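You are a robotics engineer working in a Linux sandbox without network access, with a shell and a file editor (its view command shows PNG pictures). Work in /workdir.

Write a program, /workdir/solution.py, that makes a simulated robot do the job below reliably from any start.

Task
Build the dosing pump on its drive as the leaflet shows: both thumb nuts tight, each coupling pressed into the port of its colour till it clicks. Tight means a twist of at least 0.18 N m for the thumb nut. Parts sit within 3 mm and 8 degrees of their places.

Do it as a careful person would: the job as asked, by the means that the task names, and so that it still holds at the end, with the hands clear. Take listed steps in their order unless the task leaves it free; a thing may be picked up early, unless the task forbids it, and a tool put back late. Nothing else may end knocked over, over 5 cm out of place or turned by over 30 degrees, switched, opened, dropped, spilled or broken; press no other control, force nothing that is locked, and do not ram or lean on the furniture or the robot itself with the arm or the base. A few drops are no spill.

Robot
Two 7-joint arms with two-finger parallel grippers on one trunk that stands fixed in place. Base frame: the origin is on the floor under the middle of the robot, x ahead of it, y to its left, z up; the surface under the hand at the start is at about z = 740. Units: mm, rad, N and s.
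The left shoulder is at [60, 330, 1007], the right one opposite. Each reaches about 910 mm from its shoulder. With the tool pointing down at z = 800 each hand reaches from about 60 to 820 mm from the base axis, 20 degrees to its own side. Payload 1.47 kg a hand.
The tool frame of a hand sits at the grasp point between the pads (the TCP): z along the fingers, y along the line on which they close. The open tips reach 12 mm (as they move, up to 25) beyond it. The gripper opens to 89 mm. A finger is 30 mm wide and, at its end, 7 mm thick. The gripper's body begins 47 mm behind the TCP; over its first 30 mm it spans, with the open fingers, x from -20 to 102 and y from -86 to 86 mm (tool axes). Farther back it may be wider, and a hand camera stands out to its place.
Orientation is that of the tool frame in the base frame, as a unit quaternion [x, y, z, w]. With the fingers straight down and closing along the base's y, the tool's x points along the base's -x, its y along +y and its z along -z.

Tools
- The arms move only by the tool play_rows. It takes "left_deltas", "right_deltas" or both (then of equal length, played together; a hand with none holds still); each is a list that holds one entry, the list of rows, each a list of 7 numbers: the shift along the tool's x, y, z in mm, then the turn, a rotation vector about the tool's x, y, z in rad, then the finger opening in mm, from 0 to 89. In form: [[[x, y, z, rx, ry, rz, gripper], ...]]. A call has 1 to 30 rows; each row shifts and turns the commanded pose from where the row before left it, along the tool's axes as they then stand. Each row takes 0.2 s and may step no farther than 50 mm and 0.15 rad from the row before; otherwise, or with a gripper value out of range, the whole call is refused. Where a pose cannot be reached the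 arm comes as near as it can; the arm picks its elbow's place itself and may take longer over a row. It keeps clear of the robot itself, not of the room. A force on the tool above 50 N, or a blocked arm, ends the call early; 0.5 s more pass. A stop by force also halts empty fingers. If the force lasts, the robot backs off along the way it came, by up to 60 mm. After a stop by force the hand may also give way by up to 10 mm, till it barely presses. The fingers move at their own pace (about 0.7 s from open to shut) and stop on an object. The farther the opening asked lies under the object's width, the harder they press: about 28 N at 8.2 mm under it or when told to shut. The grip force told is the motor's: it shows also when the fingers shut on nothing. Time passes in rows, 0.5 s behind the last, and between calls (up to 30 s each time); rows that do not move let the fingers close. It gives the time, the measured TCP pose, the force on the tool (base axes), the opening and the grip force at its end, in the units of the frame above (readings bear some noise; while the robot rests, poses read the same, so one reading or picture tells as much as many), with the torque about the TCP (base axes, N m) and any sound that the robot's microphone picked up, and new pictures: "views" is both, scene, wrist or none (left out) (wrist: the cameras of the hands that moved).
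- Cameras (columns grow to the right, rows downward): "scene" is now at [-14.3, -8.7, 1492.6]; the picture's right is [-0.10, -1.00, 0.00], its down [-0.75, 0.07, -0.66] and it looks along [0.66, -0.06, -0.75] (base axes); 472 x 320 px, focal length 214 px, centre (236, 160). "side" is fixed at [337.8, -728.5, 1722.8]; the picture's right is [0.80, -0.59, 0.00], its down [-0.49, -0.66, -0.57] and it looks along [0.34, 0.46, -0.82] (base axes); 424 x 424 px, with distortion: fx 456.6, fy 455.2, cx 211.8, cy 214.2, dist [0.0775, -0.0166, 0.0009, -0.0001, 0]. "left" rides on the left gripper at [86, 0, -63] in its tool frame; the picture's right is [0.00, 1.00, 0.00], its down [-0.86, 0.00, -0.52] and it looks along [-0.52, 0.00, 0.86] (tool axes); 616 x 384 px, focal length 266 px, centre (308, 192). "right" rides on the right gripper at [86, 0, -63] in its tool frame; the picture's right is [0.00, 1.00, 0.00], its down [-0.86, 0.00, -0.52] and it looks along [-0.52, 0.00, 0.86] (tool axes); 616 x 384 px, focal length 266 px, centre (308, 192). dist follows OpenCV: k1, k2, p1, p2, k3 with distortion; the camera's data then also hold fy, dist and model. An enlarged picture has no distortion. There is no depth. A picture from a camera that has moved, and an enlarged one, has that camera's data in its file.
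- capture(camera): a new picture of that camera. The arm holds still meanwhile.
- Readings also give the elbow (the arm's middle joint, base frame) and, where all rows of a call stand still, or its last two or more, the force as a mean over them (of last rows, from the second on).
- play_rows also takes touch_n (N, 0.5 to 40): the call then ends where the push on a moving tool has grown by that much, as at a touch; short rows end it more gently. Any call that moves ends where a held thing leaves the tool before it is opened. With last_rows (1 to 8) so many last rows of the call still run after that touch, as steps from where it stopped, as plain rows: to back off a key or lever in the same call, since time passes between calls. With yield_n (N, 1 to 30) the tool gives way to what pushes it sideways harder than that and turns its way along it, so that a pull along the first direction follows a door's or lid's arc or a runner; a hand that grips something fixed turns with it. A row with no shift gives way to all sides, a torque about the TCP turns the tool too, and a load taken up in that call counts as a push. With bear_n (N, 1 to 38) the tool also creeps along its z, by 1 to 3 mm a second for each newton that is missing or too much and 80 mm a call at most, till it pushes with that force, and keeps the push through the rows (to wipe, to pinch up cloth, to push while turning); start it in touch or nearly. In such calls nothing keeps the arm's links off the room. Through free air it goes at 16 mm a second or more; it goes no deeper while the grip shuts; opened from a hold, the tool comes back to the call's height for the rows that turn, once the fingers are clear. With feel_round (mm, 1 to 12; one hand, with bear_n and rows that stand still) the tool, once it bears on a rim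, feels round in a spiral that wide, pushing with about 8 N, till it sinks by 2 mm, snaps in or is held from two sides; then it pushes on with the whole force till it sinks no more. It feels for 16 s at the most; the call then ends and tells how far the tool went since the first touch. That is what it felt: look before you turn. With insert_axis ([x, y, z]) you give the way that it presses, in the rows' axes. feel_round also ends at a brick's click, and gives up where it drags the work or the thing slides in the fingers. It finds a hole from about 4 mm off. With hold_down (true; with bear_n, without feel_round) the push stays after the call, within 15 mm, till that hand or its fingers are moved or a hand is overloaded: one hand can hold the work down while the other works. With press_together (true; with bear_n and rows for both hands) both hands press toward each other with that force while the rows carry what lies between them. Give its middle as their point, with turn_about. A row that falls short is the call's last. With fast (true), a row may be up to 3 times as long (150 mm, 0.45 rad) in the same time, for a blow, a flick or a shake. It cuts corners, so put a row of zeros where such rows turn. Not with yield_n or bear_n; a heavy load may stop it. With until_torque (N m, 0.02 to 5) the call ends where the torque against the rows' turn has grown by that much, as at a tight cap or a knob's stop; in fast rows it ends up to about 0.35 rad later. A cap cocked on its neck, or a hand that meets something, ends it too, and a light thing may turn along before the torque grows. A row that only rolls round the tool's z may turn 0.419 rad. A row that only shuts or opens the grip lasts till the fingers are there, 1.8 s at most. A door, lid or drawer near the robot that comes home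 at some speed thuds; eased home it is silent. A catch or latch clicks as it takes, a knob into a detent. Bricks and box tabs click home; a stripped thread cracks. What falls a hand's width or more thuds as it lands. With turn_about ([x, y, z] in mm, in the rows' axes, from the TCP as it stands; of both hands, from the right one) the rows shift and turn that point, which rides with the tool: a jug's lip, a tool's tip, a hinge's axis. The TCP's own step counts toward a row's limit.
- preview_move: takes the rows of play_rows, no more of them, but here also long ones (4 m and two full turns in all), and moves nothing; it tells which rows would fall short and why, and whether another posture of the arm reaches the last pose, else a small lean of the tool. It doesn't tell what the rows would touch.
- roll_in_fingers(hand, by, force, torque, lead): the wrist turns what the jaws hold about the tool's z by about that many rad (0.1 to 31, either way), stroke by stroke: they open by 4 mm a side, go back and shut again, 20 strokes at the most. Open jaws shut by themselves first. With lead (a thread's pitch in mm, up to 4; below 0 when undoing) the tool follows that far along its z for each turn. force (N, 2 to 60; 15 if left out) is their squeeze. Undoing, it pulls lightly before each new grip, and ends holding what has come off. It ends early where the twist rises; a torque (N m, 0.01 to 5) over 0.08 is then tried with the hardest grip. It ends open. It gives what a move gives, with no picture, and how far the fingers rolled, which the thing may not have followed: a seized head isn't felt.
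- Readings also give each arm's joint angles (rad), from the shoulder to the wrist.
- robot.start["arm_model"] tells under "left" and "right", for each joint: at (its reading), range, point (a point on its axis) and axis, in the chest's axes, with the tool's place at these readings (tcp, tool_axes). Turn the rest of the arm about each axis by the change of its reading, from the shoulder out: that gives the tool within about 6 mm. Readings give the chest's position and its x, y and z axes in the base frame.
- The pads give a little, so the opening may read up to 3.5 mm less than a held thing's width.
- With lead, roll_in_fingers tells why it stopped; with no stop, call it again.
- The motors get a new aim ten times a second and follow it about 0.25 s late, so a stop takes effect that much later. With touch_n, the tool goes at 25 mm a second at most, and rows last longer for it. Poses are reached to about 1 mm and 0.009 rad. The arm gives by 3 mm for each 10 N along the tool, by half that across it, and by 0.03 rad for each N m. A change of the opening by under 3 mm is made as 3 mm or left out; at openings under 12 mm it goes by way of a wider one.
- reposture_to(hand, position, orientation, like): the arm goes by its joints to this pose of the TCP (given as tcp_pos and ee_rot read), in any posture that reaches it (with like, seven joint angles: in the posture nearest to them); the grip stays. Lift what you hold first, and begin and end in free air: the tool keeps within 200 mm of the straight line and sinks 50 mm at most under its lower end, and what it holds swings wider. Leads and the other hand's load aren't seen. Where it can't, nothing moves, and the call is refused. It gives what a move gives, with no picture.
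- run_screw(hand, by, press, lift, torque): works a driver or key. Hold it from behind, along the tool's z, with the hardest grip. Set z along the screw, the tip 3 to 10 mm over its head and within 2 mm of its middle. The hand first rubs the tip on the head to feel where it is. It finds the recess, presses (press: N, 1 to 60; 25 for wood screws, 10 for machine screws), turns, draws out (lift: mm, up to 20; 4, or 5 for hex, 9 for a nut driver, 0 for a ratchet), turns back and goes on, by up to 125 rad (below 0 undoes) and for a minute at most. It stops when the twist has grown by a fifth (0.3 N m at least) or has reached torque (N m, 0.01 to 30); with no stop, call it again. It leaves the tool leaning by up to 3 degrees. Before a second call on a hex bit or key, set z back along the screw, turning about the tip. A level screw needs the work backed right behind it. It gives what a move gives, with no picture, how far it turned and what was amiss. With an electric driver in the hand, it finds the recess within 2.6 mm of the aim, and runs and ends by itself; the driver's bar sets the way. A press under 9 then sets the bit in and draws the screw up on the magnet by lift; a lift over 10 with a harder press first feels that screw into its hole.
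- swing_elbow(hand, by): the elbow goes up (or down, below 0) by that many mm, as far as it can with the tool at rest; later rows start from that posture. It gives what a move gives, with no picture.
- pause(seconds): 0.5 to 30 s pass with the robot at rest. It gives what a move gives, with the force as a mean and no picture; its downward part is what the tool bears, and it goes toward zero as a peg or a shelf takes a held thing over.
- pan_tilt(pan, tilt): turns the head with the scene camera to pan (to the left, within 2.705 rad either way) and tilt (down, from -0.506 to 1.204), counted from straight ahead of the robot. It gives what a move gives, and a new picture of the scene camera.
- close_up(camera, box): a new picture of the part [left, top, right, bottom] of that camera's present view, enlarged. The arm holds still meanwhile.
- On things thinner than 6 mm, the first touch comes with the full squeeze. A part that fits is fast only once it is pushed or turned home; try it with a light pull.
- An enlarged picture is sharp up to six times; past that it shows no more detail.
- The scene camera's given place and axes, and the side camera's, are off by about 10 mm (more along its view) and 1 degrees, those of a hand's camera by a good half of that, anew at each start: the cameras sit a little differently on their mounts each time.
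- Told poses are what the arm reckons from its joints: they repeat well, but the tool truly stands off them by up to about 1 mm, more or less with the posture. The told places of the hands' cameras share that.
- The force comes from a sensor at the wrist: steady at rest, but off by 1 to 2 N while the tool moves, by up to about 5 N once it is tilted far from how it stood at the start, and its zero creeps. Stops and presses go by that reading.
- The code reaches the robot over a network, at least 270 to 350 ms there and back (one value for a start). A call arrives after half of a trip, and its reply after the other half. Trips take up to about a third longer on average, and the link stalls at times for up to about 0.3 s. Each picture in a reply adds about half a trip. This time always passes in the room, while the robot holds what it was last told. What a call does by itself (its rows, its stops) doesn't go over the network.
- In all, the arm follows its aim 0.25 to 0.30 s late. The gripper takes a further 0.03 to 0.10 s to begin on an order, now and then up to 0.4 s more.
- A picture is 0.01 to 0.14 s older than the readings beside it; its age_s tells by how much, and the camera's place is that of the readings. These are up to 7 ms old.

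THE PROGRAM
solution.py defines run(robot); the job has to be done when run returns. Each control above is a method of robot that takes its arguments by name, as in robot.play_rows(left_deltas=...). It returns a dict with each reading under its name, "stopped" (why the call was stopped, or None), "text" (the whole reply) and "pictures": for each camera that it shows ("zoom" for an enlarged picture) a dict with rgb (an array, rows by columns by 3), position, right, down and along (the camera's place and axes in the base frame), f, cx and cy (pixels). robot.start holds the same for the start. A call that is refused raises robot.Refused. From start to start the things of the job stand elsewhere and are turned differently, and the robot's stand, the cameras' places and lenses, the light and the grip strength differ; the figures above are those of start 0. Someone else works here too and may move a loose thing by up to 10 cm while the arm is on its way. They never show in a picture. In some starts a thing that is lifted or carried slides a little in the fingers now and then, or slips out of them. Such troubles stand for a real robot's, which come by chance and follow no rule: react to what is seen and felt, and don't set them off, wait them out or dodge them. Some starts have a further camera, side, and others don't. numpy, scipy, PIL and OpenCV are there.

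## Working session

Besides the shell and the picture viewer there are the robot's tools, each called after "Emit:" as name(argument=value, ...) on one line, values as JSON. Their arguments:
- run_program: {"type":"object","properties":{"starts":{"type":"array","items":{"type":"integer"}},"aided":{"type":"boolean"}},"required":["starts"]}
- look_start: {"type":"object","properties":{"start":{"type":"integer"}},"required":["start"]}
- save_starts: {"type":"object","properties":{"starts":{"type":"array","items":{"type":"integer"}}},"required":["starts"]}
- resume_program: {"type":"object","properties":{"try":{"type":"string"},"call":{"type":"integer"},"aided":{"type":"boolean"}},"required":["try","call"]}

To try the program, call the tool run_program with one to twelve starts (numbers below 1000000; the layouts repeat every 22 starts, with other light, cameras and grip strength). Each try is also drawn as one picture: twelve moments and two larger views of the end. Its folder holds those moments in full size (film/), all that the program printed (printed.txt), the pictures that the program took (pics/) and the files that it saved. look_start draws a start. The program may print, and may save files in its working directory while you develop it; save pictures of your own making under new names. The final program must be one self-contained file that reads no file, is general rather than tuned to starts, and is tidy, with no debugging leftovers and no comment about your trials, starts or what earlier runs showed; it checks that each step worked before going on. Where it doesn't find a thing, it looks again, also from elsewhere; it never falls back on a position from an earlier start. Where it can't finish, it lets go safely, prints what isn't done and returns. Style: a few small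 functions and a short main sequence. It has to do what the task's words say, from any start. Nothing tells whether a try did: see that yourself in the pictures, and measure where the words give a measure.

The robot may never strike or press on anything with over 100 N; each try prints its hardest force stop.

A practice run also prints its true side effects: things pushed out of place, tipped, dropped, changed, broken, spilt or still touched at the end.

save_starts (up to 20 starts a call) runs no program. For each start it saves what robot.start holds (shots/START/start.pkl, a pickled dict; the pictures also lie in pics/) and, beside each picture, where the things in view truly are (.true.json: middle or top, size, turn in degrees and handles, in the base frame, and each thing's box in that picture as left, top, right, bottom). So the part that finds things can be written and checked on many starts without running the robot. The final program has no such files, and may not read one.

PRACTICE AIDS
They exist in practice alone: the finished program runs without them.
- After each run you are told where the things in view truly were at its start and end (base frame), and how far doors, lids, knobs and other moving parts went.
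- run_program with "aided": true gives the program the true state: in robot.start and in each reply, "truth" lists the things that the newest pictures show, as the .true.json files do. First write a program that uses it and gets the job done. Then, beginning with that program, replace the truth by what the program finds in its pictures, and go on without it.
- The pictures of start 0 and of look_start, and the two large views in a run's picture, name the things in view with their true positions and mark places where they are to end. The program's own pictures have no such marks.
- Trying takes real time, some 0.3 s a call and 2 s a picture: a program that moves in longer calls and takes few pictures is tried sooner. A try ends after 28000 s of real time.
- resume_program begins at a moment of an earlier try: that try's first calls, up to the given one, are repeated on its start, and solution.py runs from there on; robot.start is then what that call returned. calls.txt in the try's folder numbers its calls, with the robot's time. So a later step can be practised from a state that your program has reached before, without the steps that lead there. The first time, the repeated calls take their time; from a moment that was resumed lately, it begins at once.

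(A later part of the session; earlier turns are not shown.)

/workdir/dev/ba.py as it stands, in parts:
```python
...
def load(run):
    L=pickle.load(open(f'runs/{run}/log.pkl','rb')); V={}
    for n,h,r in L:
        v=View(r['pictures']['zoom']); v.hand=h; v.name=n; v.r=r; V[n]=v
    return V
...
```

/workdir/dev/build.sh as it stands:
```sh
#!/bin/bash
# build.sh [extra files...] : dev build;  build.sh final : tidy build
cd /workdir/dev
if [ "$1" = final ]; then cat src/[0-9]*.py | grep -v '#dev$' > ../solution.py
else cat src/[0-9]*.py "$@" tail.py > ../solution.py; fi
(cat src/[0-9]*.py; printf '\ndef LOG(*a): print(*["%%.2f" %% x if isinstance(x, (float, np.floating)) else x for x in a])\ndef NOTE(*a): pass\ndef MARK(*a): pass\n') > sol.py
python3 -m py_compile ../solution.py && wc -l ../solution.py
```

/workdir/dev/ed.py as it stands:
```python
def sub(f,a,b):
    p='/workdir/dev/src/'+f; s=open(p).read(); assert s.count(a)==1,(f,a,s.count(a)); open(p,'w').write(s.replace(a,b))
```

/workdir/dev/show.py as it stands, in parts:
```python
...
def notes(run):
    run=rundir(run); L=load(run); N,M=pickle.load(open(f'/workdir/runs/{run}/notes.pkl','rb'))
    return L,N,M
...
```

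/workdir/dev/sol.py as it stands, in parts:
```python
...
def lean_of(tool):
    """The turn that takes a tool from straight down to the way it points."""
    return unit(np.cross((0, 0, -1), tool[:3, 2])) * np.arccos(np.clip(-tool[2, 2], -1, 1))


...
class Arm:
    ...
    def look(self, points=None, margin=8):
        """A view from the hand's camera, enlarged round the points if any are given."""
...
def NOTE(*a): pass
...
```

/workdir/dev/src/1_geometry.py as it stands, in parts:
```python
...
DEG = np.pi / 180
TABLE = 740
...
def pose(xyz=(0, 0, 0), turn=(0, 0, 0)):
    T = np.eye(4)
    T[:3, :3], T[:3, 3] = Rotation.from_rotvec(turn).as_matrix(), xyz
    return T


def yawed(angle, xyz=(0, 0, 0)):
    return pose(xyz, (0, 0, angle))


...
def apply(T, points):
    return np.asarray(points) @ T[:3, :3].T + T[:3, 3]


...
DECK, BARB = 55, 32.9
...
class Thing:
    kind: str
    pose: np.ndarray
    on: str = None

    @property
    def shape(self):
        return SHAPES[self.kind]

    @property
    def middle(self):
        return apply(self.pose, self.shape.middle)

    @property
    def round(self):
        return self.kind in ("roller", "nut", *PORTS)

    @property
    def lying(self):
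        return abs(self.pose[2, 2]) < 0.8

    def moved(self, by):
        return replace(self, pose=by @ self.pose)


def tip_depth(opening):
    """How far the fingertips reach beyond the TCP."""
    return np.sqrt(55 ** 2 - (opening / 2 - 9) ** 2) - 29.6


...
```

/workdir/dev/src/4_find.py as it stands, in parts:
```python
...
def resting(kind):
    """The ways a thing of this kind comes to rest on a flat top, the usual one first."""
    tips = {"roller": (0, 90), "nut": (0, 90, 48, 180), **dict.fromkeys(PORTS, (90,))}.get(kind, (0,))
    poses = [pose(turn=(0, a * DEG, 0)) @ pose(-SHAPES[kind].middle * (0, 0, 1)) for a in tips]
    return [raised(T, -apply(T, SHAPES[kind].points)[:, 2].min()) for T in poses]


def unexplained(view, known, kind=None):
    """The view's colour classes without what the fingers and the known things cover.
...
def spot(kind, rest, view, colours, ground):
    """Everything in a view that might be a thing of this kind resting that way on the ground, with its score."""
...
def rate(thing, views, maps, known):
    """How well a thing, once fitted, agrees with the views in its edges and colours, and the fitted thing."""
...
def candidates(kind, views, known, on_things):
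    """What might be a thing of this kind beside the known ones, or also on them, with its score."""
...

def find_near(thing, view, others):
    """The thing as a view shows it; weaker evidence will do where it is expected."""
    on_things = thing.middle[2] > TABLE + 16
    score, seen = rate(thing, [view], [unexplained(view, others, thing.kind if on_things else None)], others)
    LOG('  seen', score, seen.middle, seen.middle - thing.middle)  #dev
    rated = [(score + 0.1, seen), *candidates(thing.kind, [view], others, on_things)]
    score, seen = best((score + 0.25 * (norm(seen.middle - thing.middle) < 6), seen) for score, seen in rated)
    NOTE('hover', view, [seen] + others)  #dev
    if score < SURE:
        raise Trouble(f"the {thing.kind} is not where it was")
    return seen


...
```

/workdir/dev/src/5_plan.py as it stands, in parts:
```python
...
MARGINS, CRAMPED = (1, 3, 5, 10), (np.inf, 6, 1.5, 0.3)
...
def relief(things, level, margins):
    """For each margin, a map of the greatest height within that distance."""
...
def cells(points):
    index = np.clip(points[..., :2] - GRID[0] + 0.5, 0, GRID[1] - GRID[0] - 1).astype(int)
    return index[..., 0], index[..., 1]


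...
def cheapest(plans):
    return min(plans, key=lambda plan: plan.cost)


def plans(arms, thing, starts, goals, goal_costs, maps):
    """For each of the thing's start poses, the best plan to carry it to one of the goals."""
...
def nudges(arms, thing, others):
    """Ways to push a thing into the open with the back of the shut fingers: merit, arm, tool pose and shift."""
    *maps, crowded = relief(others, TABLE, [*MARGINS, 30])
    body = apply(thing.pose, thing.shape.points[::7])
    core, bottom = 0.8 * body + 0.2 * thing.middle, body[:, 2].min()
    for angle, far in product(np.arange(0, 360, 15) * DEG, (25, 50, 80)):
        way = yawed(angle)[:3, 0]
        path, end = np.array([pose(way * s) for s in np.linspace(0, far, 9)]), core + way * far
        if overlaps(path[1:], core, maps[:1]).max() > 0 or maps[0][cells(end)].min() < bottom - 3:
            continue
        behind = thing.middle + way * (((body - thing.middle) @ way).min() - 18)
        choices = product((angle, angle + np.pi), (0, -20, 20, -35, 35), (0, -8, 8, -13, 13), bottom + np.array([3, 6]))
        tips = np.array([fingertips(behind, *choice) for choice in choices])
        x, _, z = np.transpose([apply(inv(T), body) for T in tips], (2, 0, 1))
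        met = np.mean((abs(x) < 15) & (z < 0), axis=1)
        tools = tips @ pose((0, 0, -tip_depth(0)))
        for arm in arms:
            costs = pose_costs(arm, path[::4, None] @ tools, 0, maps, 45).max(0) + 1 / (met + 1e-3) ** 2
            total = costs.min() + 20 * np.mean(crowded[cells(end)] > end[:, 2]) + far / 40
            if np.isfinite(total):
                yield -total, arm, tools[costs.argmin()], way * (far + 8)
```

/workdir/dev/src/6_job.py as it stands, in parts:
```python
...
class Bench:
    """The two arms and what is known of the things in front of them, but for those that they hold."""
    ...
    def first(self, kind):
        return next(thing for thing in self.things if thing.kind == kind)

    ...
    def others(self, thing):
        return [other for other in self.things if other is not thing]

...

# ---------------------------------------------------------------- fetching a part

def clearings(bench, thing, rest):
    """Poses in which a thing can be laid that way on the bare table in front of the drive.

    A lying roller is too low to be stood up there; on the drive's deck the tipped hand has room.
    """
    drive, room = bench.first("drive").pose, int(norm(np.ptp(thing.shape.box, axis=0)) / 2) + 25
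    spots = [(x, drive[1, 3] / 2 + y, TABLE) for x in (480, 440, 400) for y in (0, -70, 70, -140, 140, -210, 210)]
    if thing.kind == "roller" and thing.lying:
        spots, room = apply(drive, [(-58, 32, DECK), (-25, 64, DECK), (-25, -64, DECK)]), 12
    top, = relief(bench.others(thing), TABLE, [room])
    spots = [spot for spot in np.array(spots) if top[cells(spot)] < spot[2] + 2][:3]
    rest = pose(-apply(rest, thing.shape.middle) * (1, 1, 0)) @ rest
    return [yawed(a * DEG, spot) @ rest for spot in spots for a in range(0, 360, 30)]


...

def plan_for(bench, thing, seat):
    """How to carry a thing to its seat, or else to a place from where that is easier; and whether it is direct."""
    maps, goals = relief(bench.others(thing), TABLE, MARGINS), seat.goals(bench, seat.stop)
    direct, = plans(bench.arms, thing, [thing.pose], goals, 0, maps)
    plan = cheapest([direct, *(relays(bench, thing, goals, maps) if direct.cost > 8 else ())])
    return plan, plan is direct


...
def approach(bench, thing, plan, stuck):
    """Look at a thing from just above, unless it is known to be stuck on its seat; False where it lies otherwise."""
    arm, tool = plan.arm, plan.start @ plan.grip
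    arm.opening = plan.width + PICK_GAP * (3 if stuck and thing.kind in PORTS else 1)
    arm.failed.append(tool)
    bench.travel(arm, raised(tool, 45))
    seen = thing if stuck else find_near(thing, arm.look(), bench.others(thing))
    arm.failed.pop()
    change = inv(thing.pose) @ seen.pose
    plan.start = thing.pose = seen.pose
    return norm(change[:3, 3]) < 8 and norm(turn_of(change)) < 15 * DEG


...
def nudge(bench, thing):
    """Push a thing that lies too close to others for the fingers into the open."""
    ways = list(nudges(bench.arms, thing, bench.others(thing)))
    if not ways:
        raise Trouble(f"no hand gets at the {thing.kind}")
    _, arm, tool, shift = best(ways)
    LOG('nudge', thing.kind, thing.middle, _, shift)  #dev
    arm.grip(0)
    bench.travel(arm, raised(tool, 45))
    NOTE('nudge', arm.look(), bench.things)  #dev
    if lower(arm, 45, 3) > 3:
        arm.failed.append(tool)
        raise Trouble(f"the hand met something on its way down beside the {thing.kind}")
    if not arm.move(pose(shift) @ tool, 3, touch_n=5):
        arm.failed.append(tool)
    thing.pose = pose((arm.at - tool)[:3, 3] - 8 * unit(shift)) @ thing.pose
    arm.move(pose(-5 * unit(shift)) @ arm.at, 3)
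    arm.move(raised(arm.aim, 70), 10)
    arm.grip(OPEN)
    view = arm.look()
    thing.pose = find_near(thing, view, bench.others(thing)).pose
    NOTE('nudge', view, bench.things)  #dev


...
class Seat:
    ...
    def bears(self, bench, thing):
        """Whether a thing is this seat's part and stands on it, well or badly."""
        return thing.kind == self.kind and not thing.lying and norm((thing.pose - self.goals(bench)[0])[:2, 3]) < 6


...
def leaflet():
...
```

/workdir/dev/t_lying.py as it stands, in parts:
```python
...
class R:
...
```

View /tmp/s.png

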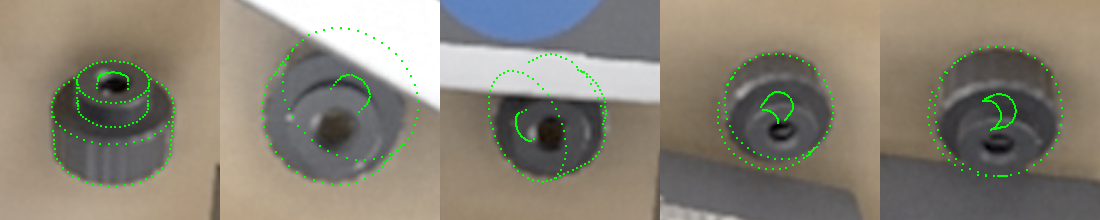

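```bash
cd /workdir/dev; cat > /tmp/e.py <<'E'
from ed import sub
s=open('src/6_job.py').read()
a=s.index('def clearings'); b=s.index('def plan_for')
s=s[:a]+'''def clearings(bench, thing):
    """Poses in which a thing can be laid aside: on the bare table, or on the pump if it has to be tipped."""
    drive, room = bench.first("drive").pose, int(norm(np.ptp(thing.shape.box, axis=0)) / 2) + 25
    spots = [(x, drive[1, 3] / 2 + y, TABLE) for x in (480, 440, 400) for y in (0, -70, 70, -140, 140, -210, 210)]
    rest = resting(thing.kind)[int(thing.upside_down)]
    if thing.pose[2, 2] < rest[2, 2] - 0.5:
        spots, room = apply(drive, TIPPING_SPOTS[thing.kind]), 12
    top, = relief(bench.others(thing), TABLE, [room])
    spots = [spot for spot in np.array(spots) if top[cells(spot)] < spot[2] + 2][:3]
    rest = pose(-apply(rest, thing.shape.middle) * (1, 1, 0)) @ rest
    return [yawed(a * DEG, spot) @ rest for spot in spots for a in range(0, 360, 30)]


def relays(bench, thing, goals, maps):
    """Plans to lay a thing somewhere else, or another way up, from where it is easier to build in."""
    stops = clearings(bench, thing)
    if not stops:
        return []
    onward = [plan.cost + 3 for plan in plans(bench.arms, Thing(thing.kind, stops[0]), stops, goals, 0, maps)]
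    return plans(bench.arms, thing, [thing.pose], stops, onward, maps)


'''+s[b:]
open('src/6_job.py','w').write(s)
sub('6_job.py','''fetching a part

''','''fetching a part

# Places on the half-built pump, high enough for a level hand, where a fallen part can be given a quarter turn.
TIPPING_SPOTS = {"roller": [(-58, 32, DECK), (-25, 64, DECK), (-25, -64, DECK)],
                 "nut": [(-25, 32, DECK + 32), (-25, -32, DECK + 32), (34, 0, DECK + 32)]}


''')
sub('1_geometry.py','''    def moved(self, by):''','''    @property
    def upside_down(self):
        return self.pose[2, 2] < -0.8

    def moved(self, by):''')
sub('4_find.py','''def find_near(thing, view, others):
    """The thing as a view shows it; weaker evidence will do where it is expected."""
    on_things = thing.middle[2] > TABLE + 16
    score, seen = rate(thing, [view], [unexplained(view, others, thing.kind if on_things else None)], others)
''','''def find_near(thing, arm, others):
    """The thing as an arm's camera shows it; weaker evidence will do where it is expected."""
    views, on_things = [arm.look(apply(thing.pose, thing.shape.box), 25), arm.look()], thing.middle[2] > TABLE + 20
    maps = [unexplained(view, others, thing.kind if on_things else None) for view in views]
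    score, seen = rate(thing, views, maps, others)
''')
sub('4_find.py','candidates(thing.kind, [view], others','candidates(thing.kind, views, others')
sub('4_find.py',"    NOTE('hover', view, [seen] + others)","    for v in views: NOTE('hover', v, [seen] + others)")
sub('6_job.py','find_near(thing, arm.look(), bench','find_near(thing, arm, bench')
sub('6_job.py','''    view = arm.look()
    thing.pose = find_near(thing, view, bench.others(thing)).pose
    NOTE('nudge', view, bench.things)  #dev
''','''    thing.pose = find_near(thing, arm, bench.others(thing)).pose
''')
sub('6_job.py','''    NOTE('nudge', arm.look(), bench.things)  #dev
''','')
sub('5_plan.py','0.8 * body + 0.2 * thing.middle,','0.8 * body + 0.2 * thing.middle + (0, 0, 2),')
E
PYTHONPATH=. python3 /tmp/e.py; ./build.sh; cd ..;  cat > /tmp/t4.py <<'E'
import sys,time; sys.path.insert(0,'/workdir/dev')
from t_lying import *
rng=np.random.default_rng(0)
for run,n in (('039_start25',25),('032_start20',20),('032_start21',21),('032_start24',24)):
    N,M=pickle.load(open(f'/workdir/runs/{run}/notes.pkl','rb'))
    b=Bench(R(n)); seat=leaflet()[10]; kind='nut'
    for trial in range(4):
            b.things=[Thing(*t) for t in M[10]['things']]; b.things=[t for t in b.things if not seat.bears(b,t)]
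            d=b.first('drive').pose; top,=relief(b.things,TABLE,[14])
            while 1:
                p=np.array((rng.uniform(380,800),d[1,3]+rng.uniform(-200,400),TABLE))
                if top[cells(p)]<=TABLE: break
            t=Thing(kind,yawed(rng.uniform(0,6.3),p)@resting(kind)[3]); b.things.append(t)
            maps, goals = relief(b.others(t), TABLE, MARGINS), seat.goals(b, seat.stop); t0=time.time()
            pl=cheapest(relays(b,t,goals,maps))
            print(n,(p-d[:3,3]).round(),round(float(pl.cost),1),*([pl.arm.name,(pl.goal-d)[:3,3].round(),round(norm(lean_of(pl.start@pl.grip))/DEG),round(norm(lean_of(pl.goal@pl.grip))/DEG),apply(inv(pl.grip),t.shape.middle)-(0,0,tip_depth(18))] if pl.arm else []),round(time.time()-t0),flush=True)
E
OMP_NUM_THREADS=1 timeout 570 python3 /tmp/t4.py 2>&1 | cut -c1-170
```

```text
1535 ../solution.py
25 [-264. -190.    1.] 19.8 right [-30. -39. 100.] 0 90 [11.   -0.   -6.63] 3
25 [102. 164.   1.] inf 2
25 [-53. 361.   1.] inf 2
25 [-280.  314.    1.] 20.4 right [-30. -39. 100.] 0 90 [11.    0.   -6.63] 2
20 [ 76. -95.  -1.] 16.0 right [-29. -39. 100.] 10 80 [ 9.71  0.   -2.82] 2
20 [ -53. -183.   -1.] 14.8 right [-29. -39. 100.] 0 90 [11.    0.   -6.63] 3
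20 [ 51. 188.  -1.] 14.0 right [-29. -39. 100.] 10 80 [ 9.71 -0.   -2.82] 3
20 [-69. 398.  -1.] 19.7 left [-32. -36. 100.] 10 80 [-6.8  -0.   -3.33] 2
21 [ 59. 190.  -1.] 11.4 right [-29. -39. 100.] 0 90 [11.    0.   -6.63] 2
21 [ -66. -119.   -1.] 13.2 right [-29. -39. 100.] 10 80 [ 9.71  0.   -2.82] 2
21 [-25. 334.  -1.] 14.4 right [-29. -39. 100.] 0 90 [11.   -0.   -6.63] 3
21 [-79. 143.  -1.] 12.6 right [-29. -39. 100.] 10 80 [ 9.71 -0.   -2.82] 3
24 [-66. 334.   1.] 15.8 right [-29. -39. 100.] 0 90 [11.    0.   -6.63] 3
24 [  32. -150.    1.] 15.5 right [-29. -39. 100.] 10 80 [ 9.71 -0.   -2.82] 2
24 [ 138. -165.    1.] 12.4 right [-29. -39. 100.] 0 90 [11.   -0.   -6.63] 2
24 [-167.   70.    1.] 13.0 right [-29. -39. 100.] 0 90 [11.    0.   -6.63] 3
```

```bash
cd /workdir; ls; ls dev dev/src; wc -l dev/src/*.py solution.py; cat dev/build.sh; cat dev/x_tip.py; cat dev/resume.py
```

```text
__pycache__
dev
pics
runs
shots
solution.py
start0
dev:
ba.py
ba2.py
base.py
brief.py
build.sh
calls.py
d.sh
drive0.pkl
ed.py
feels.py
finger.pkl
grid.py
kin.py
m_drive.py
m_finger.py
m_parts.py
m_parts2.py
mk_surveys.py
mock.py
multi.py
nuts.py
off.py
resume.py
see.py
sheet.py
show.py
sol.py
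src
t_calib.py
t_drive.py
t_find.py
t_inspect.py
t_inspect2.py
t_lying.py
t_plan.py
tail.py
truth.py
worlds0.pkl
worlds1.pkl
x_survey.py
x_tip.py

dev/src:
1_geometry.py
2_vision.py
3_arm.py
4_find.py
5_plan.py
6_job.py
   250 dev/src/1_geometry.py
   149 dev/src/2_vision.py
   165 dev/src/3_arm.py
   166 dev/src/4_find.py
   162 dev/src/5_plan.py
   582 dev/src/6_job.py
  1535 solution.py
  3009 total
#!/bin/bash
# build.sh [extra files...] : dev build;  build.sh final : tidy build
cd /workdir/dev
if [ "$1" = final ]; then cat src/[0-9]*.py | grep -v '#dev$' > ../solution.py
else cat src/[0-9]*.py "$@" tail.py > ../solution.py; fi
(cat src/[0-9]*.py; printf '\ndef LOG(*a): print(*["%%.2f" %% x if isinstance(x, (float, np.floating)) else x for x in a])\ndef NOTE(*a): pass\ndef MARK(*a): pass\n') > sol.py
python3 -m py_compile ../solution.py && wc -l ../solution.py

_leaflet, _build, _first = leaflet, build, [True]
def leaflet():
    return _leaflet()[:SKIP + (4 if SKIP < 5 else 2)]
def tip(bench, thing, tilt, dy):
    maps = relief(bench.others(thing), TABLE, MARGINS)
    rest = pose(turn=(0, tilt * DEG, 0)) @ pose(-thing.shape.middle)
    rest = raised(rest, 1 - apply(rest, thing.shape.points)[:, 2].min())
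    y = bench.first('drive').pose[1, 3]
    stops = [yawed(a * DEG, (440, y + dy, TABLE + h)) @ rest for a in range(0, 360, 30) for h in (0, 6, 15, 30)]
    plan, = plans(bench.arms, thing, [thing.pose], stops, np.tile((0, 6, 15, 30), 12), maps)
    LOG('TIP', plan.cost)
    if plan.arm and approach(bench, thing, plan, False):
        take(bench, thing, plan)
        bench.travel(plan.arm, plan.goal @ inv(plan.arm.held))
        let_go(plan.arm)
        return True
def build(bench, seat):
    if _first.pop() if _first else False:
        for k, thing in enumerate(bench.loose(seat.kind)):
            tip(bench, thing, 65 if seat.kind == 'roller' else (55, 85)[k], (-90, 150, 30, 260)[k])
        bench.survey(seat.kind)
        if seat.kind == 'nut':
            t = min(bench.loose('nut'), key=lambda t: t.pose[2, 2])
            tip(bench, t, 160, 150) or tip(bench, t, 160, 150)
            bench.survey(seat.kind)
    _build(bench, seat)
"""resume.py run step -> builds solution.py that goes on after that step; prints try and call"""
import sys,base64,subprocess
from show import *
N,M=pickle.load(open(f'/workdir/runs/{rundir(sys.argv[1])}/notes.pkl','rb')); m=next(m for m in M if m['step']==int(sys.argv[2]))
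open('/tmp/res.py','w').write('\nRESUME = %r\n'%base64.b64encode(pickle.dumps(m)))
subprocess.run(['/workdir/dev/build.sh','/tmp/res.py',*sys.argv[3:]]); print(rundir(sys.argv[1]),m['call'])
```

```bash
cd /workdir; cat dev/src/6_job.py
```

```text
# ---------------------------------------------------------------- the bench

TRIES = 8
LOOKOUTS = {"left": [(560, 240), (790, 260), (770, 0), (540, 0)],
            "right": [(560, -470), (790, -490), (770, -240), (540, -240)]}


def levelled(motion, about):
    """A small motion without its tilt; the given point goes where it went."""
    return yawed(turn_of(motion)[2], apply(motion, about)) @ pose(-about)


class Bench:
    """The two arms and what is known of the things in front of them, but for those that they hold."""

    def __init__(self, robot):
        self.arms = [Arm(robot, name) for name in LOOKOUTS]
        self.things, self.busy = [], set(self.arms)

    def first(self, kind):
        return next(thing for thing in self.things if thing.kind == kind)

    def loose(self, kind):
        return [thing for thing in self.things if thing.kind == kind and not thing.on]

    def others(self, thing):
        return [other for other in self.things if other is not thing]

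    def missing(self, kind):
        return KINDS[kind][0] - sum(thing.kind == kind for thing in self.things)

    def group(self, kind):
        """The thing of this kind and all that is built on it."""
        return [self.first(kind)] + [part for thing in self.things if thing.on == kind
                                     for part in ([thing] if thing.round else self.group(thing.kind))]

    def route(self, arm, goal):
        """A low way to the goal that keeps the hand and its load over everything."""
        top = relief(self.things, TABLE + 25, [12])
        points = hand_points(arm.opening)
        if arm.load:
            points = np.vstack([points, apply(arm.held, arm.load.shape.points[::5])])
        routes = []
        for back, lean in product((0, 70, 140), (1, 0)):
            via = [tool_pose(T[:3, 3] - (back, 0, 0), lean * lean_of(T), sum(arm.twist(T))) for T in (arm.aim, goal)]
            stops = [arm.aim, *via, goal]
            path = np.array([T for a, b in zip(stops, stops[1:]) for T in arm.line(a, b, 20)])
            need = maximum_filter1d(np.maximum(overlaps(path, points, top)[0] + 10, 0), 3)
            path[:, 2, 3] += np.minimum(np.maximum.accumulate(need), np.maximum.accumulate(need[::-1])[::-1])
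            strain = np.minimum(arm.strain(path), 30)
            routes.append((-need.max() / 20 - len(path) / 10 - strain.max() - (strain == 30).sum(), path))
        stops = [arm.aim, *best(routes)[1], goal]
        return [T for a, b in zip(stops, stops[1:]) for T in arm.line(a, b, 45)]

    def park(self, arms):
        for arm in [arm for arm in arms if arm in self.busy]:
            rest = tool_pose((540, 540 * arm.side, TABLE + 190), (0, 0, 0), 0)
            if arm.at[2, 3] < rest[2, 3]:
                arm.play(self.route(arm, rest))
            arm.swing(rest)
            self.busy.remove(arm)

    def use(self, arm):
        self.park([other for other in self.arms if other is not arm])
        self.busy.add(arm)

    def travel(self, arm, goal):
        self.use(arm)
        if not arm.play(self.route(arm, goal)) or norm(arm.at[:3, 3] - goal[:3, 3]) > 5:
            raise Trouble(f"the {arm.name} arm did not arrive ({arm.stopped})")

    def look_down(self, arm, x, y):
        self.use(arm)
        arm.swing(pose((x, y, TABLE + 380)) @ yawed(-np.pi / 2) @ DOWN @ inv(arm.mount))
        if not arm.calibrated:
            arm.calibrate()
        elif arm.opening != OPEN:
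            arm.grip(OPEN)
        return arm.look()

    def hover_over(self, point, opening, rise, ignoring=None):
        """Bring the handier arm's fingertips, upright, to so much above a point; that arm."""
        tools = np.array([tool_pose(point + (0, 0, tip_depth(opening)), (0, 0, 0), a * DEG) for a in range(0, 360, 15)])
        maps = relief(self.others(ignoring), TABLE, MARGINS)
        _, arm, tool = best((0.5 * (arm in self.busy) - cost, arm, tool) for arm in self.arms
                            for cost, tool in zip(pose_costs(arm, tools, opening, maps, rise), tools))
        arm.grip(opening)
        self.travel(arm, raised(tool, rise))
        return arm

    def identify(self, views):
        """Place all that is not built in yet by what the views show."""
        self.things = [thing for thing in self.things if thing.on]
        for kind in filter(self.missing, KINDS):
            if kind == "drive":
                self.things += [replace(drive, on="table") for drive in find(kind, views, [])[:1]]
            elif self.missing("drive"):
                return
            elif kind == "leaflet":
                self.things.append(replace(find_leaflet(views, self.first("drive")), on="table"))
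            else:
                self.things += find(kind, views, self.things)[:self.missing(kind)]

    def survey(self, *wanted):
        """Look over the table, and again from other places while a wanted thing is missing."""
        for shift in ((0, 0), (-90, 110), (-40, -110)):
            views = [self.look_down(arm, *np.add(place, shift)) for arm in self.arms for place in LOOKOUTS[arm.name]]
            self.identify(views)
            for kind in filter(self.missing, wanted) if self.things else ():
                self.things += find(kind, views, self.things, on_things=True)[:self.missing(kind)]
            for v in views: NOTE('survey', v, self.things)  #dev
            if not any(map(self.missing, wanted)):
                break
        self.park(self.arms)


# ---------------------------------------------------------------- fetching a part

# Places on the half-built pump, high enough for a level hand, where a fallen part can be given a quarter turn.
TIPPING_SPOTS = {"roller": [(-58, 32, DECK), (-25, 64, DECK), (-25, -64, DECK)],
                 "nut": [(-25, 32, DECK + 32), (-25, -32, DECK + 32), (34, 0, DECK + 32)]}


def clearings(bench, thing):
    """Poses in which a thing can be laid aside: on the bare table, or on the pump if it has to be tipped."""
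    drive, room = bench.first("drive").pose, int(norm(np.ptp(thing.shape.box, axis=0)) / 2) + 25
    spots = [(x, drive[1, 3] / 2 + y, TABLE) for x in (480, 440, 400) for y in (0, -70, 70, -140, 140, -210, 210)]
    rest = resting(thing.kind)[int(thing.upside_down)]
    if thing.pose[2, 2] < rest[2, 2] - 0.5:
        spots, room = apply(drive, TIPPING_SPOTS[thing.kind]), 12
    top, = relief(bench.others(thing), TABLE, [room])
    spots = [spot for spot in np.array(spots) if top[cells(spot)] < spot[2] + 2][:3]
    rest = pose(-apply(rest, thing.shape.middle) * (1, 1, 0)) @ rest
    return [yawed(a * DEG, spot) @ rest for spot in spots for a in range(0, 360, 30)]


def relays(bench, thing, goals, maps):
    """Plans to lay a thing somewhere else, or another way up, from where it is easier to build in."""
    stops = clearings(bench, thing)
    if not stops:
        return []
    onward = [plan.cost + 3 for plan in plans(bench.arms, Thing(thing.kind, stops[0]), stops, goals, 0, maps)]
    return plans(bench.arms, thing, [thing.pose], stops, onward, maps)


def plan_for(bench, thing, seat):
    """How to carry a thing to its seat, or else to a place from where that is easier; and whether it is direct."""
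    maps, goals = relief(bench.others(thing), TABLE, MARGINS), seat.goals(bench, seat.stop)
    direct, = plans(bench.arms, thing, [thing.pose], goals, 0, maps)
    plan = cheapest([direct, *(relays(bench, thing, goals, maps) if direct.cost > 8 else ())])
    return plan, plan is direct


def measure_load(bench, arm, views=None):
    """Fit the held part between the pads, where it can shift along them and tilt about the line they close on."""
    load, others = arm.load, bench.things
    views = views or [arm.look(apply(load.pose, load.shape.box), 25)]
    frame = arm.at @ pose((0, 0, 12), (0, np.arctan2(arm.held[0, 2], arm.held[2, 2]), 0))
    spread = (2, 0.7, 2, 0.02, 0.06, 1e-3 if load.round else 0.06)

    def refit(start, reaches=FINE):
        motion, found = fit([(view, load.moved(start)) for view in views], frame, spread, reaches, others)
        return found - norm(apply(motion @ start, load.middle) - load.middle) / 150, motion @ start

    slides = product(range(-10, 11, 2), range(-10, 11, 2), range(-20, 21, 4))
    slid = best_motion([(view, load) for view in views],
                       [frame @ pose((x, 0, z), (0, a * DEG, 0)) @ inv(frame) for x, z, a in slides], 1.5, others)
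    rough = [refit(start, (3, 2, 1.5, 1))[1] for start in (np.eye(4), slid)]
    sight = unit(load.middle - views[0].eye)
    tries = [refit(start) for start in [np.eye(4), *(pose(sight * d) @ T for T in rough for d in (-4, 0, 4))]]
    for turn in (-18, -9, 9, 18) if load.kind == "rotor" else ():
        tries.append(refit(load.pose @ yawed(turn * DEG) @ inv(load.pose), (2, 1.5, *FINE)))
    found, motion = best(tries)
    arm.hold(load, motion @ load.pose)
    NOTE('lifted', views[0], others + [load])  #dev
    LOG('  load', found, (inv(frame) @ motion @ frame)[:3, 3], turn_of(inv(frame) @ motion @ frame) / DEG, np.array([t[0] for t in tries]))  #dev
    return found


def approach(bench, thing, plan, stuck):
    """Look at a thing from just above, unless it is known to be stuck on its seat; False where it lies otherwise."""
    arm, tool = plan.arm, plan.start @ plan.grip
    arm.opening = plan.width + PICK_GAP * (3 if stuck and thing.kind in PORTS else 1)
    arm.failed.append(tool)
    bench.travel(arm, raised(tool, 45))
    seen = thing if stuck else find_near(thing, arm, bench.others(thing))
    arm.failed.pop()
    change = inv(thing.pose) @ seen.pose
    plan.start = thing.pose = seen.pose
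    return norm(change[:3, 3]) < 8 and norm(turn_of(change)) < 15 * DEG


def take(bench, thing, plan):
    arm, tool = plan.arm, plan.start @ plan.grip
    arm.failed.append(tool)
    if not arm.move(tool, 4, touch_n=3) and arm.at[2, 3] > tool[2, 3] + 3:
        raise Trouble(f"the hand met something on its way down to the {thing.kind}")
    arm.grip(max(plan.width - 9, 0))
    LOG('  grip', arm.width, plan.width, arm.force)  #dev
    if not -4 < arm.width - plan.width < 2:
        raise Trouble(f"the {thing.kind} is not in the fingers")
    arm.failed.pop()
    off_centre = (inv(arm.at) @ tool)[1, 3]
    arm.hold(thing, pose(-off_centre * arm.at[:3, 1]) @ plan.start)
    arm.origin = thing.pose
    bench.things.remove(thing)
    arm.move(raised(arm.aim, 35), 10)
    measure_load(bench, arm)


def lower(arm, depth, force):
    """Go down under guard; how much of the way is left."""
    goal = raised(arm.aim, -depth)
    arm.move(goal, 1.5, touch_n=force)
    LOG('  lower', depth, 'left', arm.at[2, 3] - goal[2, 3], arm.force, bool(arm.stopped))  #dev
    return arm.at[2, 3] - goal[2, 3]


def let_go(arm):
    """Open the fingers and lift them clear, going on where they brush something."""
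    arm.load, arm.aim, clear = None, arm.at, raised(arm.at, 45)
    arm.grip(min(arm.width + RELEASE_GAP + 1, OPEN))
    for force in (4, 6, 10, 20):
        if arm.move(clear, 4, touch_n=force):
            break
        LOG('  BRUSHED', arm.at[:3, 3] - clear[:3, 3], arm.force)  #dev


def lay_down(bench, arm, goal):
    bench.travel(arm, raised(goal, 12) @ inv(arm.held))
    lower(arm, 15, 2)
    gap = -overlaps(goal[None], arm.load.shape.points, relief(bench.things, TABLE, [0])).item()
    arm.load.pose = raised(goal, -max(gap, 0))
    bench.things.append(arm.load)
    let_go(arm)


def nudge(bench, thing):
    """Push a thing that lies too close to others for the fingers into the open."""
    ways = list(nudges(bench.arms, thing, bench.others(thing)))
    if not ways:
        raise Trouble(f"no hand gets at the {thing.kind}")
    _, arm, tool, shift = best(ways)
    LOG('nudge', thing.kind, thing.middle, _, shift)  #dev
    arm.grip(0)
    bench.travel(arm, raised(tool, 45))
    if lower(arm, 45, 3) > 3:
        arm.failed.append(tool)
        raise Trouble(f"the hand met something on its way down beside the {thing.kind}")
    if not arm.move(pose(shift) @ tool, 3, touch_n=5):
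        arm.failed.append(tool)
    thing.pose = pose((arm.at - tool)[:3, 3] - 8 * unit(shift)) @ thing.pose
    arm.move(pose(-5 * unit(shift)) @ arm.at, 3)
    arm.move(raised(arm.aim, 70), 10)
    arm.grip(OPEN)
    thing.pose = find_near(thing, arm, bench.others(thing)).pose


def fetch(bench, seat):
    """Get a part for the seat into a hand, in a grip that suits the seat; the plan that was followed."""
    for attempt in range(8):
        stuck = [thing for thing in bench.loose(seat.kind) if seat.bears(bench, thing)]
        options = [(thing, *plan_for(bench, thing, seat)) for thing in stuck or bench.loose(seat.kind)]
        if not options:
            raise Trouble(f"cannot find the {seat.kind}")
        thing, plan, direct = min(options, key=lambda option: option[1].cost)
        if not plan.arm or plan.cost > 25 and not attempt and not stuck:
            nudge(bench, thing)
            continue
        LOG(seat.kind, thing.middle, plan.arm.name, 'cost', plan.cost, 'width', plan.width, 'lean', norm(lean_of(thing.pose @ plan.grip)) / DEG, 'direct' if direct else 'relay')  #dev
        if approach(bench, thing, plan, stuck):
            take(bench, thing, plan)
            if direct:
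                return plan
            lay_down(bench, plan.arm, plan.goal)
    raise Trouble(f"got no good grip on the {seat.kind}")


# ---------------------------------------------------------------- building a part in

@dataclass
class Seat:
    """Where a part goes on another thing.

    Above that place it begins to slide on at the height entry, comes to rest at stop until it is
    fastened, and counts as on below limit.
    """
    kind: str
    base: str
    at: tuple
    entry: float
    stop: float = 0
    limit: float = 3
    fasten: object = None
    part: Thing = None

    def goals(self, bench, height=0):
        alike = KINDS[self.kind][2] if self.kind not in PORTS else 0
        return [raised(bench.first(self.base).pose, height) @ yawed(a * DEG, self.at)
                for a in range(0, 360, alike or 15)]

    def height(self, bench, part):
        return part.pose[2, 3] - self.goals(bench)[0][2, 3]

    def bears(self, bench, thing):
        """Whether a thing is this seat's part and stands on it, well or badly."""
        return thing.kind == self.kind and not thing.lying and norm((thing.pose - self.goals(bench)[0])[:2, 3]) < 6


def measure_seat(bench, seat, views):
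    """Fit all that is built so far, then the part that carries the seat, which has some play."""
    place = apply(bench.first(seat.base).pose, seat.at)
    others = bench.things + [arm.load for arm in bench.arms if arm.load]
    stages = [("drive", place, (2, 2, 0.3, 0.01, 0.01, 0.02), (3, 2, 1.5, *FINE))]
    if seat.base in ("rotor", "cassette"):
        play = 1 if seat.base == "cassette" else 0.3
        stages += [(seat.base, bench.first(seat.base).middle, (play, play, 0.1, 1e-3, 1e-3, 0.1), (2, 1.5, *FINE))]
    for kind, about, spread, reaches in stages:
        group = bench.group(kind)
        motion, found = fit([(view, thing) for view in views for thing in group], pose(about), spread, reaches, others)
        LOG('  seat', kind, found, apply(motion, about) - about, turn_of(motion) / DEG)  #dev
        for thing in group:
            thing.pose = levelled(motion, about) @ thing.pose
        for view in views:
            view.pose = levelled(motion, about) @ inv(motion) @ view.pose
            view.eye = view.pose[:3, 3]
    for v in views: NOTE('seat', v, others)  #dev


def align(bench, arm, seat, turn):
    """Bring the held part just over its seat, by pictures that show both; a level hand sees the seat too flat."""
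    load = arm.load

    def over(gap):
        return seat.goals(bench, seat.entry + gap)[turn] @ inv(arm.held)

    bench.travel(arm, over(8))
    for _ in range(3):
        both = [apply(raised(load.pose, -h), load.shape.box) for h in (0, seat.entry + 8)]
        views = [arm.look(np.vstack(both), 30), arm.look()]
        if measure_load(bench, arm, views) < MADE_OUT:
            raise Trouble(f"cannot make out how the {seat.kind} sits in the fingers")
        if arm.upright:
            measure_seat(bench, seat, views)
        change = inv(arm.at) @ over(8)
        LOG('  change', change[:3, 3], turn_of(change) / DEG)  #dev
        if norm(change[:3, 3]) < 4 and norm(turn_of(change)) < 4 * DEG:
            break
        arm.move(over(8), 5, touch_n=3)
    arm.move(over(2.5), 3, touch_n=3)
    LOG('  miss', over(2.5)[:3, 3] - arm.at[:3, 3], bool(arm.stopped))  #dev


def slide_on(bench, arm, seat):
    """Lower the held part, pushing where it binds and feeling round where it bears on a rim; whether it went on."""
    part = arm.load

    def height():
        return seat.height(bench, part)

    def push():
        on_flat_rim = seat.kind == "nut" and height() > seat.entry - 3.5
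        if height() > seat.stop + 2.5 and not on_flat_rim:
            arm.push(**(dict(force=12, yield_n=1) if part.round else dict(force=8)))
            LOG('  pushed', height(), arm.force)  #dev

    lower(arm, height() - seat.stop + 3, 4)
    LOG('  seated', height(), np.array(arm.joints))  #dev
    if height() > seat.stop + 2.5:
        push()
        if height() >= seat.limit:
            arm.push(12, rows=3, feel_round=3 if seat.kind == "nut" else 4)
            LOG('  feel', height(), arm.force, [l for l in arm.text.split('\n') if not l.startswith(('left_', 'right_', 'chest', 'head'))])  #dev
            push()
        arm.relax()
        if part.round and (measure_load(bench, arm) < MADE_OUT or part.pose[2, 2] < np.cos(15 * DEG)):
            LOG('  ASKEW', height())  #dev
            return False
    return height() < seat.limit and seat.bears(bench, part)


def sighted(bench, seat, views):
    """The part that the views show on the seat, if any."""
    tries = []
    for start in (Thing(seat.kind, seat.goals(bench, h)[0]) for h in np.arange(0, seat.entry + 3, 3)):
        spread = (0.5, 0.5, 2, 0.02, 0.02, 1e-3 if start.round else 0.03)
        motion, found = fit([(view, start) for view in views], start.pose, spread, (1.5, *FINE), bench.things)
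        tries.append((found, start.moved(motion)))
    found, part = best(tries)
    LOG('  inspect', 'edges', found, 'colours', shows(views[1], part, bench.things), 'height', seat.height(bench, part))  #dev
    for v in views: NOTE('after', v, bench.things + [part])  #dev
    return part if found * shows(views[1], part, bench.things) > 0.15 else None


def touch(bench, seat):
    """Bring the shut fingertips down on the coupling in a port; that arm."""
    arm = bench.hover_over(apply(seat.goals(bench)[0], (0, 0, BARB)), 0, 22, seat.part)
    lower(arm, 28, 3)
    return arm


def touched_height(bench, seat, arm):
    return arm.at[2, 3] - tip_depth(0) - seat.goals(bench, BARB)[0][2, 3]


def felt(bench, seat):
    """The coupling that the fingertips meet in the port, if any."""
    arm = touch(bench, seat)
    height, met = touched_height(bench, seat, arm), arm.stopped
    LOG('  felt', height, bool(met))  #dev
    arm.move(raised(arm.at, 25 - height), 5)
    return Thing(seat.kind, seat.goals(bench, height)[0]) if met else None


def inspect(bench, seat, arm=None):
    """Find out from above whether a part is on the seat; how high it stands there, or infinity if there is none."""
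    if not arm or not arm.upright:
        middle = apply(seat.goals(bench, seat.entry)[0], SHAPES[seat.kind].middle)
        arm = bench.hover_over(middle + (0, 0, 25), OPEN, 20)
    bench.things, seat.part = [thing for thing in bench.things if not seat.bears(bench, thing)], None
    part = Thing(seat.kind, seat.goals(bench)[0])
    span = [apply(raised(part.pose, h), part.shape.box) for h in (0, seat.entry)]
    views = [arm.look(np.vstack(span), 50), arm.look()]
    bench.things.append(part)
    measure_seat(bench, seat, views)
    bench.things.remove(part)
    part = felt(bench, seat) if seat.kind in PORTS else sighted(bench, seat, views)
    if not part:
        return np.inf
    height = seat.height(bench, part)
    if height < seat.limit:
        kept = height if seat.fasten and height > 2.5 else 0
        part = seat.part = Thing(seat.kind, seat.goals(bench, kept)[0], seat.base)
    bench.things.append(part)
    return height


def square_rotor(bench, arm):
    """The rotor has play on its shaft and may have been turned; turn it back by the held plate."""
    rotor = bench.first("rotor").pose
    turn = turn_of(inv(rotor) @ bench.first("drive").pose)[2]
    LOG('  rotor off', turn / DEG)  #dev
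    if abs(turn) > 3 * DEG:
        motion = rotor @ yawed(turn) @ inv(rotor)
        arm.move(motion @ arm.aim, 1, touch_n=5)
        for thing in bench.group("rotor"):
            thing.pose = motion @ thing.pose


def place(bench, seat):
    plan = fetch(bench, seat)
    arm, part = plan.arm, plan.arm.load
    turn = np.argmin([norm(turn_of(inv(goal) @ plan.goal)) for goal in seat.goals(bench)])
    for _ in range(3):
        align(bench, arm, seat, turn)
        if slide_on(bench, arm, seat):
            break
        arm.move(raised(arm.at, seat.entry + 8 - seat.height(bench, part)), 3)
    else:
        arm.failed.append(arm.origin @ plan.grip)
        raise Trouble(f"the {seat.kind} does not go on")
    if seat.kind == "plate":
        square_rotor(bench, arm)
    bench.things.append(part)
    let_go(arm)
    if inspect(bench, seat, arm) >= seat.limit:
        raise Trouble(f"the {seat.kind} does not sit in its place")


def tighten(bench, seat):
    """Run the nut down its stud till the twist is well over what counts as tight."""
    arm = bench.hover_over(apply(seat.part.pose, (0, 0, 5.5)), 36, 25, seat.part)
    if lower(arm, 25, 3) > 2:
        raise Trouble("the fingers do not get round the nut")
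    for _ in range(5):
        arm.note(arm.robot.roll_in_fingers(hand=arm.name, by=31, lead=1, torque=0.26))
        LOG('  roll', arm.at[:3, 3], arm.force, [l for l in arm.text.split('\n') if not l.startswith(('left_', 'right_', 'chest', 'head'))])  #dev
        if arm.stopped:
            break
    tight = "torque asked for" in (arm.stopped or "")
    arm.opening = max(arm.width, 36)
    arm.move(raised(arm.at, 30), 4, touch_n=4)
    if inspect(bench, seat, arm) > 2.5 or not tight:
        raise Trouble("the nut is not tight")


def press(bench, seat):
    """Press the coupling home with the shut fingertips, harder and harder till it clicks."""
    arm = touch(bench, seat)
    if not arm.stopped:
        raise Trouble(f"the fingertips do not meet the {seat.kind}")
    for force in (12, 19, 26, 32, 38, 38):
        arm.push(force, yield_n=1)
        clicked, height = "snap" in arm.text or "click" in arm.text, touched_height(bench, seat, arm)
        LOG('  press', height, arm.at[:3, 3], arm.force, [l for l in arm.text.split('\n') if not l.startswith(('left_', 'right_', 'chest', 'head'))])  #dev
        if clicked or height > seat.limit:
            break
    arm.relax()
    LOG('  eased', arm.at[:3, 3], arm.force)  #dev
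    arm.move(raised(arm.at, 35), 5)
    if abs(height) > (4 if clicked else 2):
        raise Trouble(f"the {seat.kind} has not clicked home")


# ---------------------------------------------------------------- the job

def free_hands(bench):
    """Put back what a hand still holds, and lift the hands off the work."""
    for arm in [arm for arm in bench.arms if arm in bench.busy]:
        NOTE('trouble', arm.look(), bench.things)  #dev
        with suppress(Trouble):
            if arm.load:
                lay_down(bench, arm, arm.origin)
        with suppress(Trouble):
            if arm.load:
                lower(arm, arm.at[2, 3] - TABLE, 2)
        let_go(arm)
        arm.move(raised(arm.aim, 50), 10)


def recover(bench, seat):
    """Free the hands and find out anew where things are."""
    free_hands(bench)
    if inspect(bench, seat) < np.inf:
        return
    if bench.missing(seat.kind):
        arm = bench.hover_over(apply(bench.first("drive").pose, (-20, 0, 130)), OPEN, 20)
        view = arm.look()
        fallen = find(seat.kind, [view], bench.things, on_things=True)[:1]
        bench.things += fallen
        NOTE('fallen', view, bench.things)  #dev
        if fallen:
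            return
    bench.survey(seat.kind)


def build(bench, seat):
    """Do one step of the leaflet, with a fresh look and a new try after each trouble."""
    for attempt in range(TRIES):
        try:
            if attempt:
                recover(bench, seat)
            if not seat.part:
                place(bench, seat)
            if seat.fasten:
                seat.fasten(bench, seat)
                seat.part.pose = seat.goals(bench)[0]
            return
        except (Trouble, bench.arms[0].robot.Refused) as trouble:
            LOG('TROUBLE', trouble)  #dev
            print(f"{seat.kind}, try {attempt + 1}: {trouble}")
    raise Trouble(f"gave up on the {seat.kind}")


def leaflet():
    return [Seat("rotor", "drive", (0, 0, DECK), 18),
            *(Seat("roller", "rotor", (*pin, 4), 22, limit=6) for pin in PINS),
            Seat("plate", "rotor", (0, 0, 21), 5),
            Seat("housing", "drive", (0, 0, DECK), 47.5),
            Seat("cassette", "drive", (0, 0, DECK), 27),
            Seat("cover", "drive", (0, 0, DECK + 27), 20.5),
            *(Seat("nut", "drive", (*stud, DECK + 32), 15.5, 6, 9, tighten) for stud in STUDS),
            *(Seat(kind, "cassette", (*port, 24), 14, 3, 9, press) for kind, port in PORTS.items())]


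def run(robot):
    bench, steps = Bench(robot), leaflet()
    del steps[:SKIP]  #dev
    try:
        bench.survey(*KINDS)
        if bench.missing("drive"):
            raise Trouble("cannot find the drive")
        while steps:
            build(bench, steps[0])
            MARK(bench, 13 - len(steps))  #dev
            steps.pop(0)
    except (Trouble, robot.Refused) as trouble:
        print(f"Stopped: {trouble}. Not done: {', '.join(seat.kind for seat in steps)}.")
        free_hands(bench)
    bench.park(bench.arms)
```

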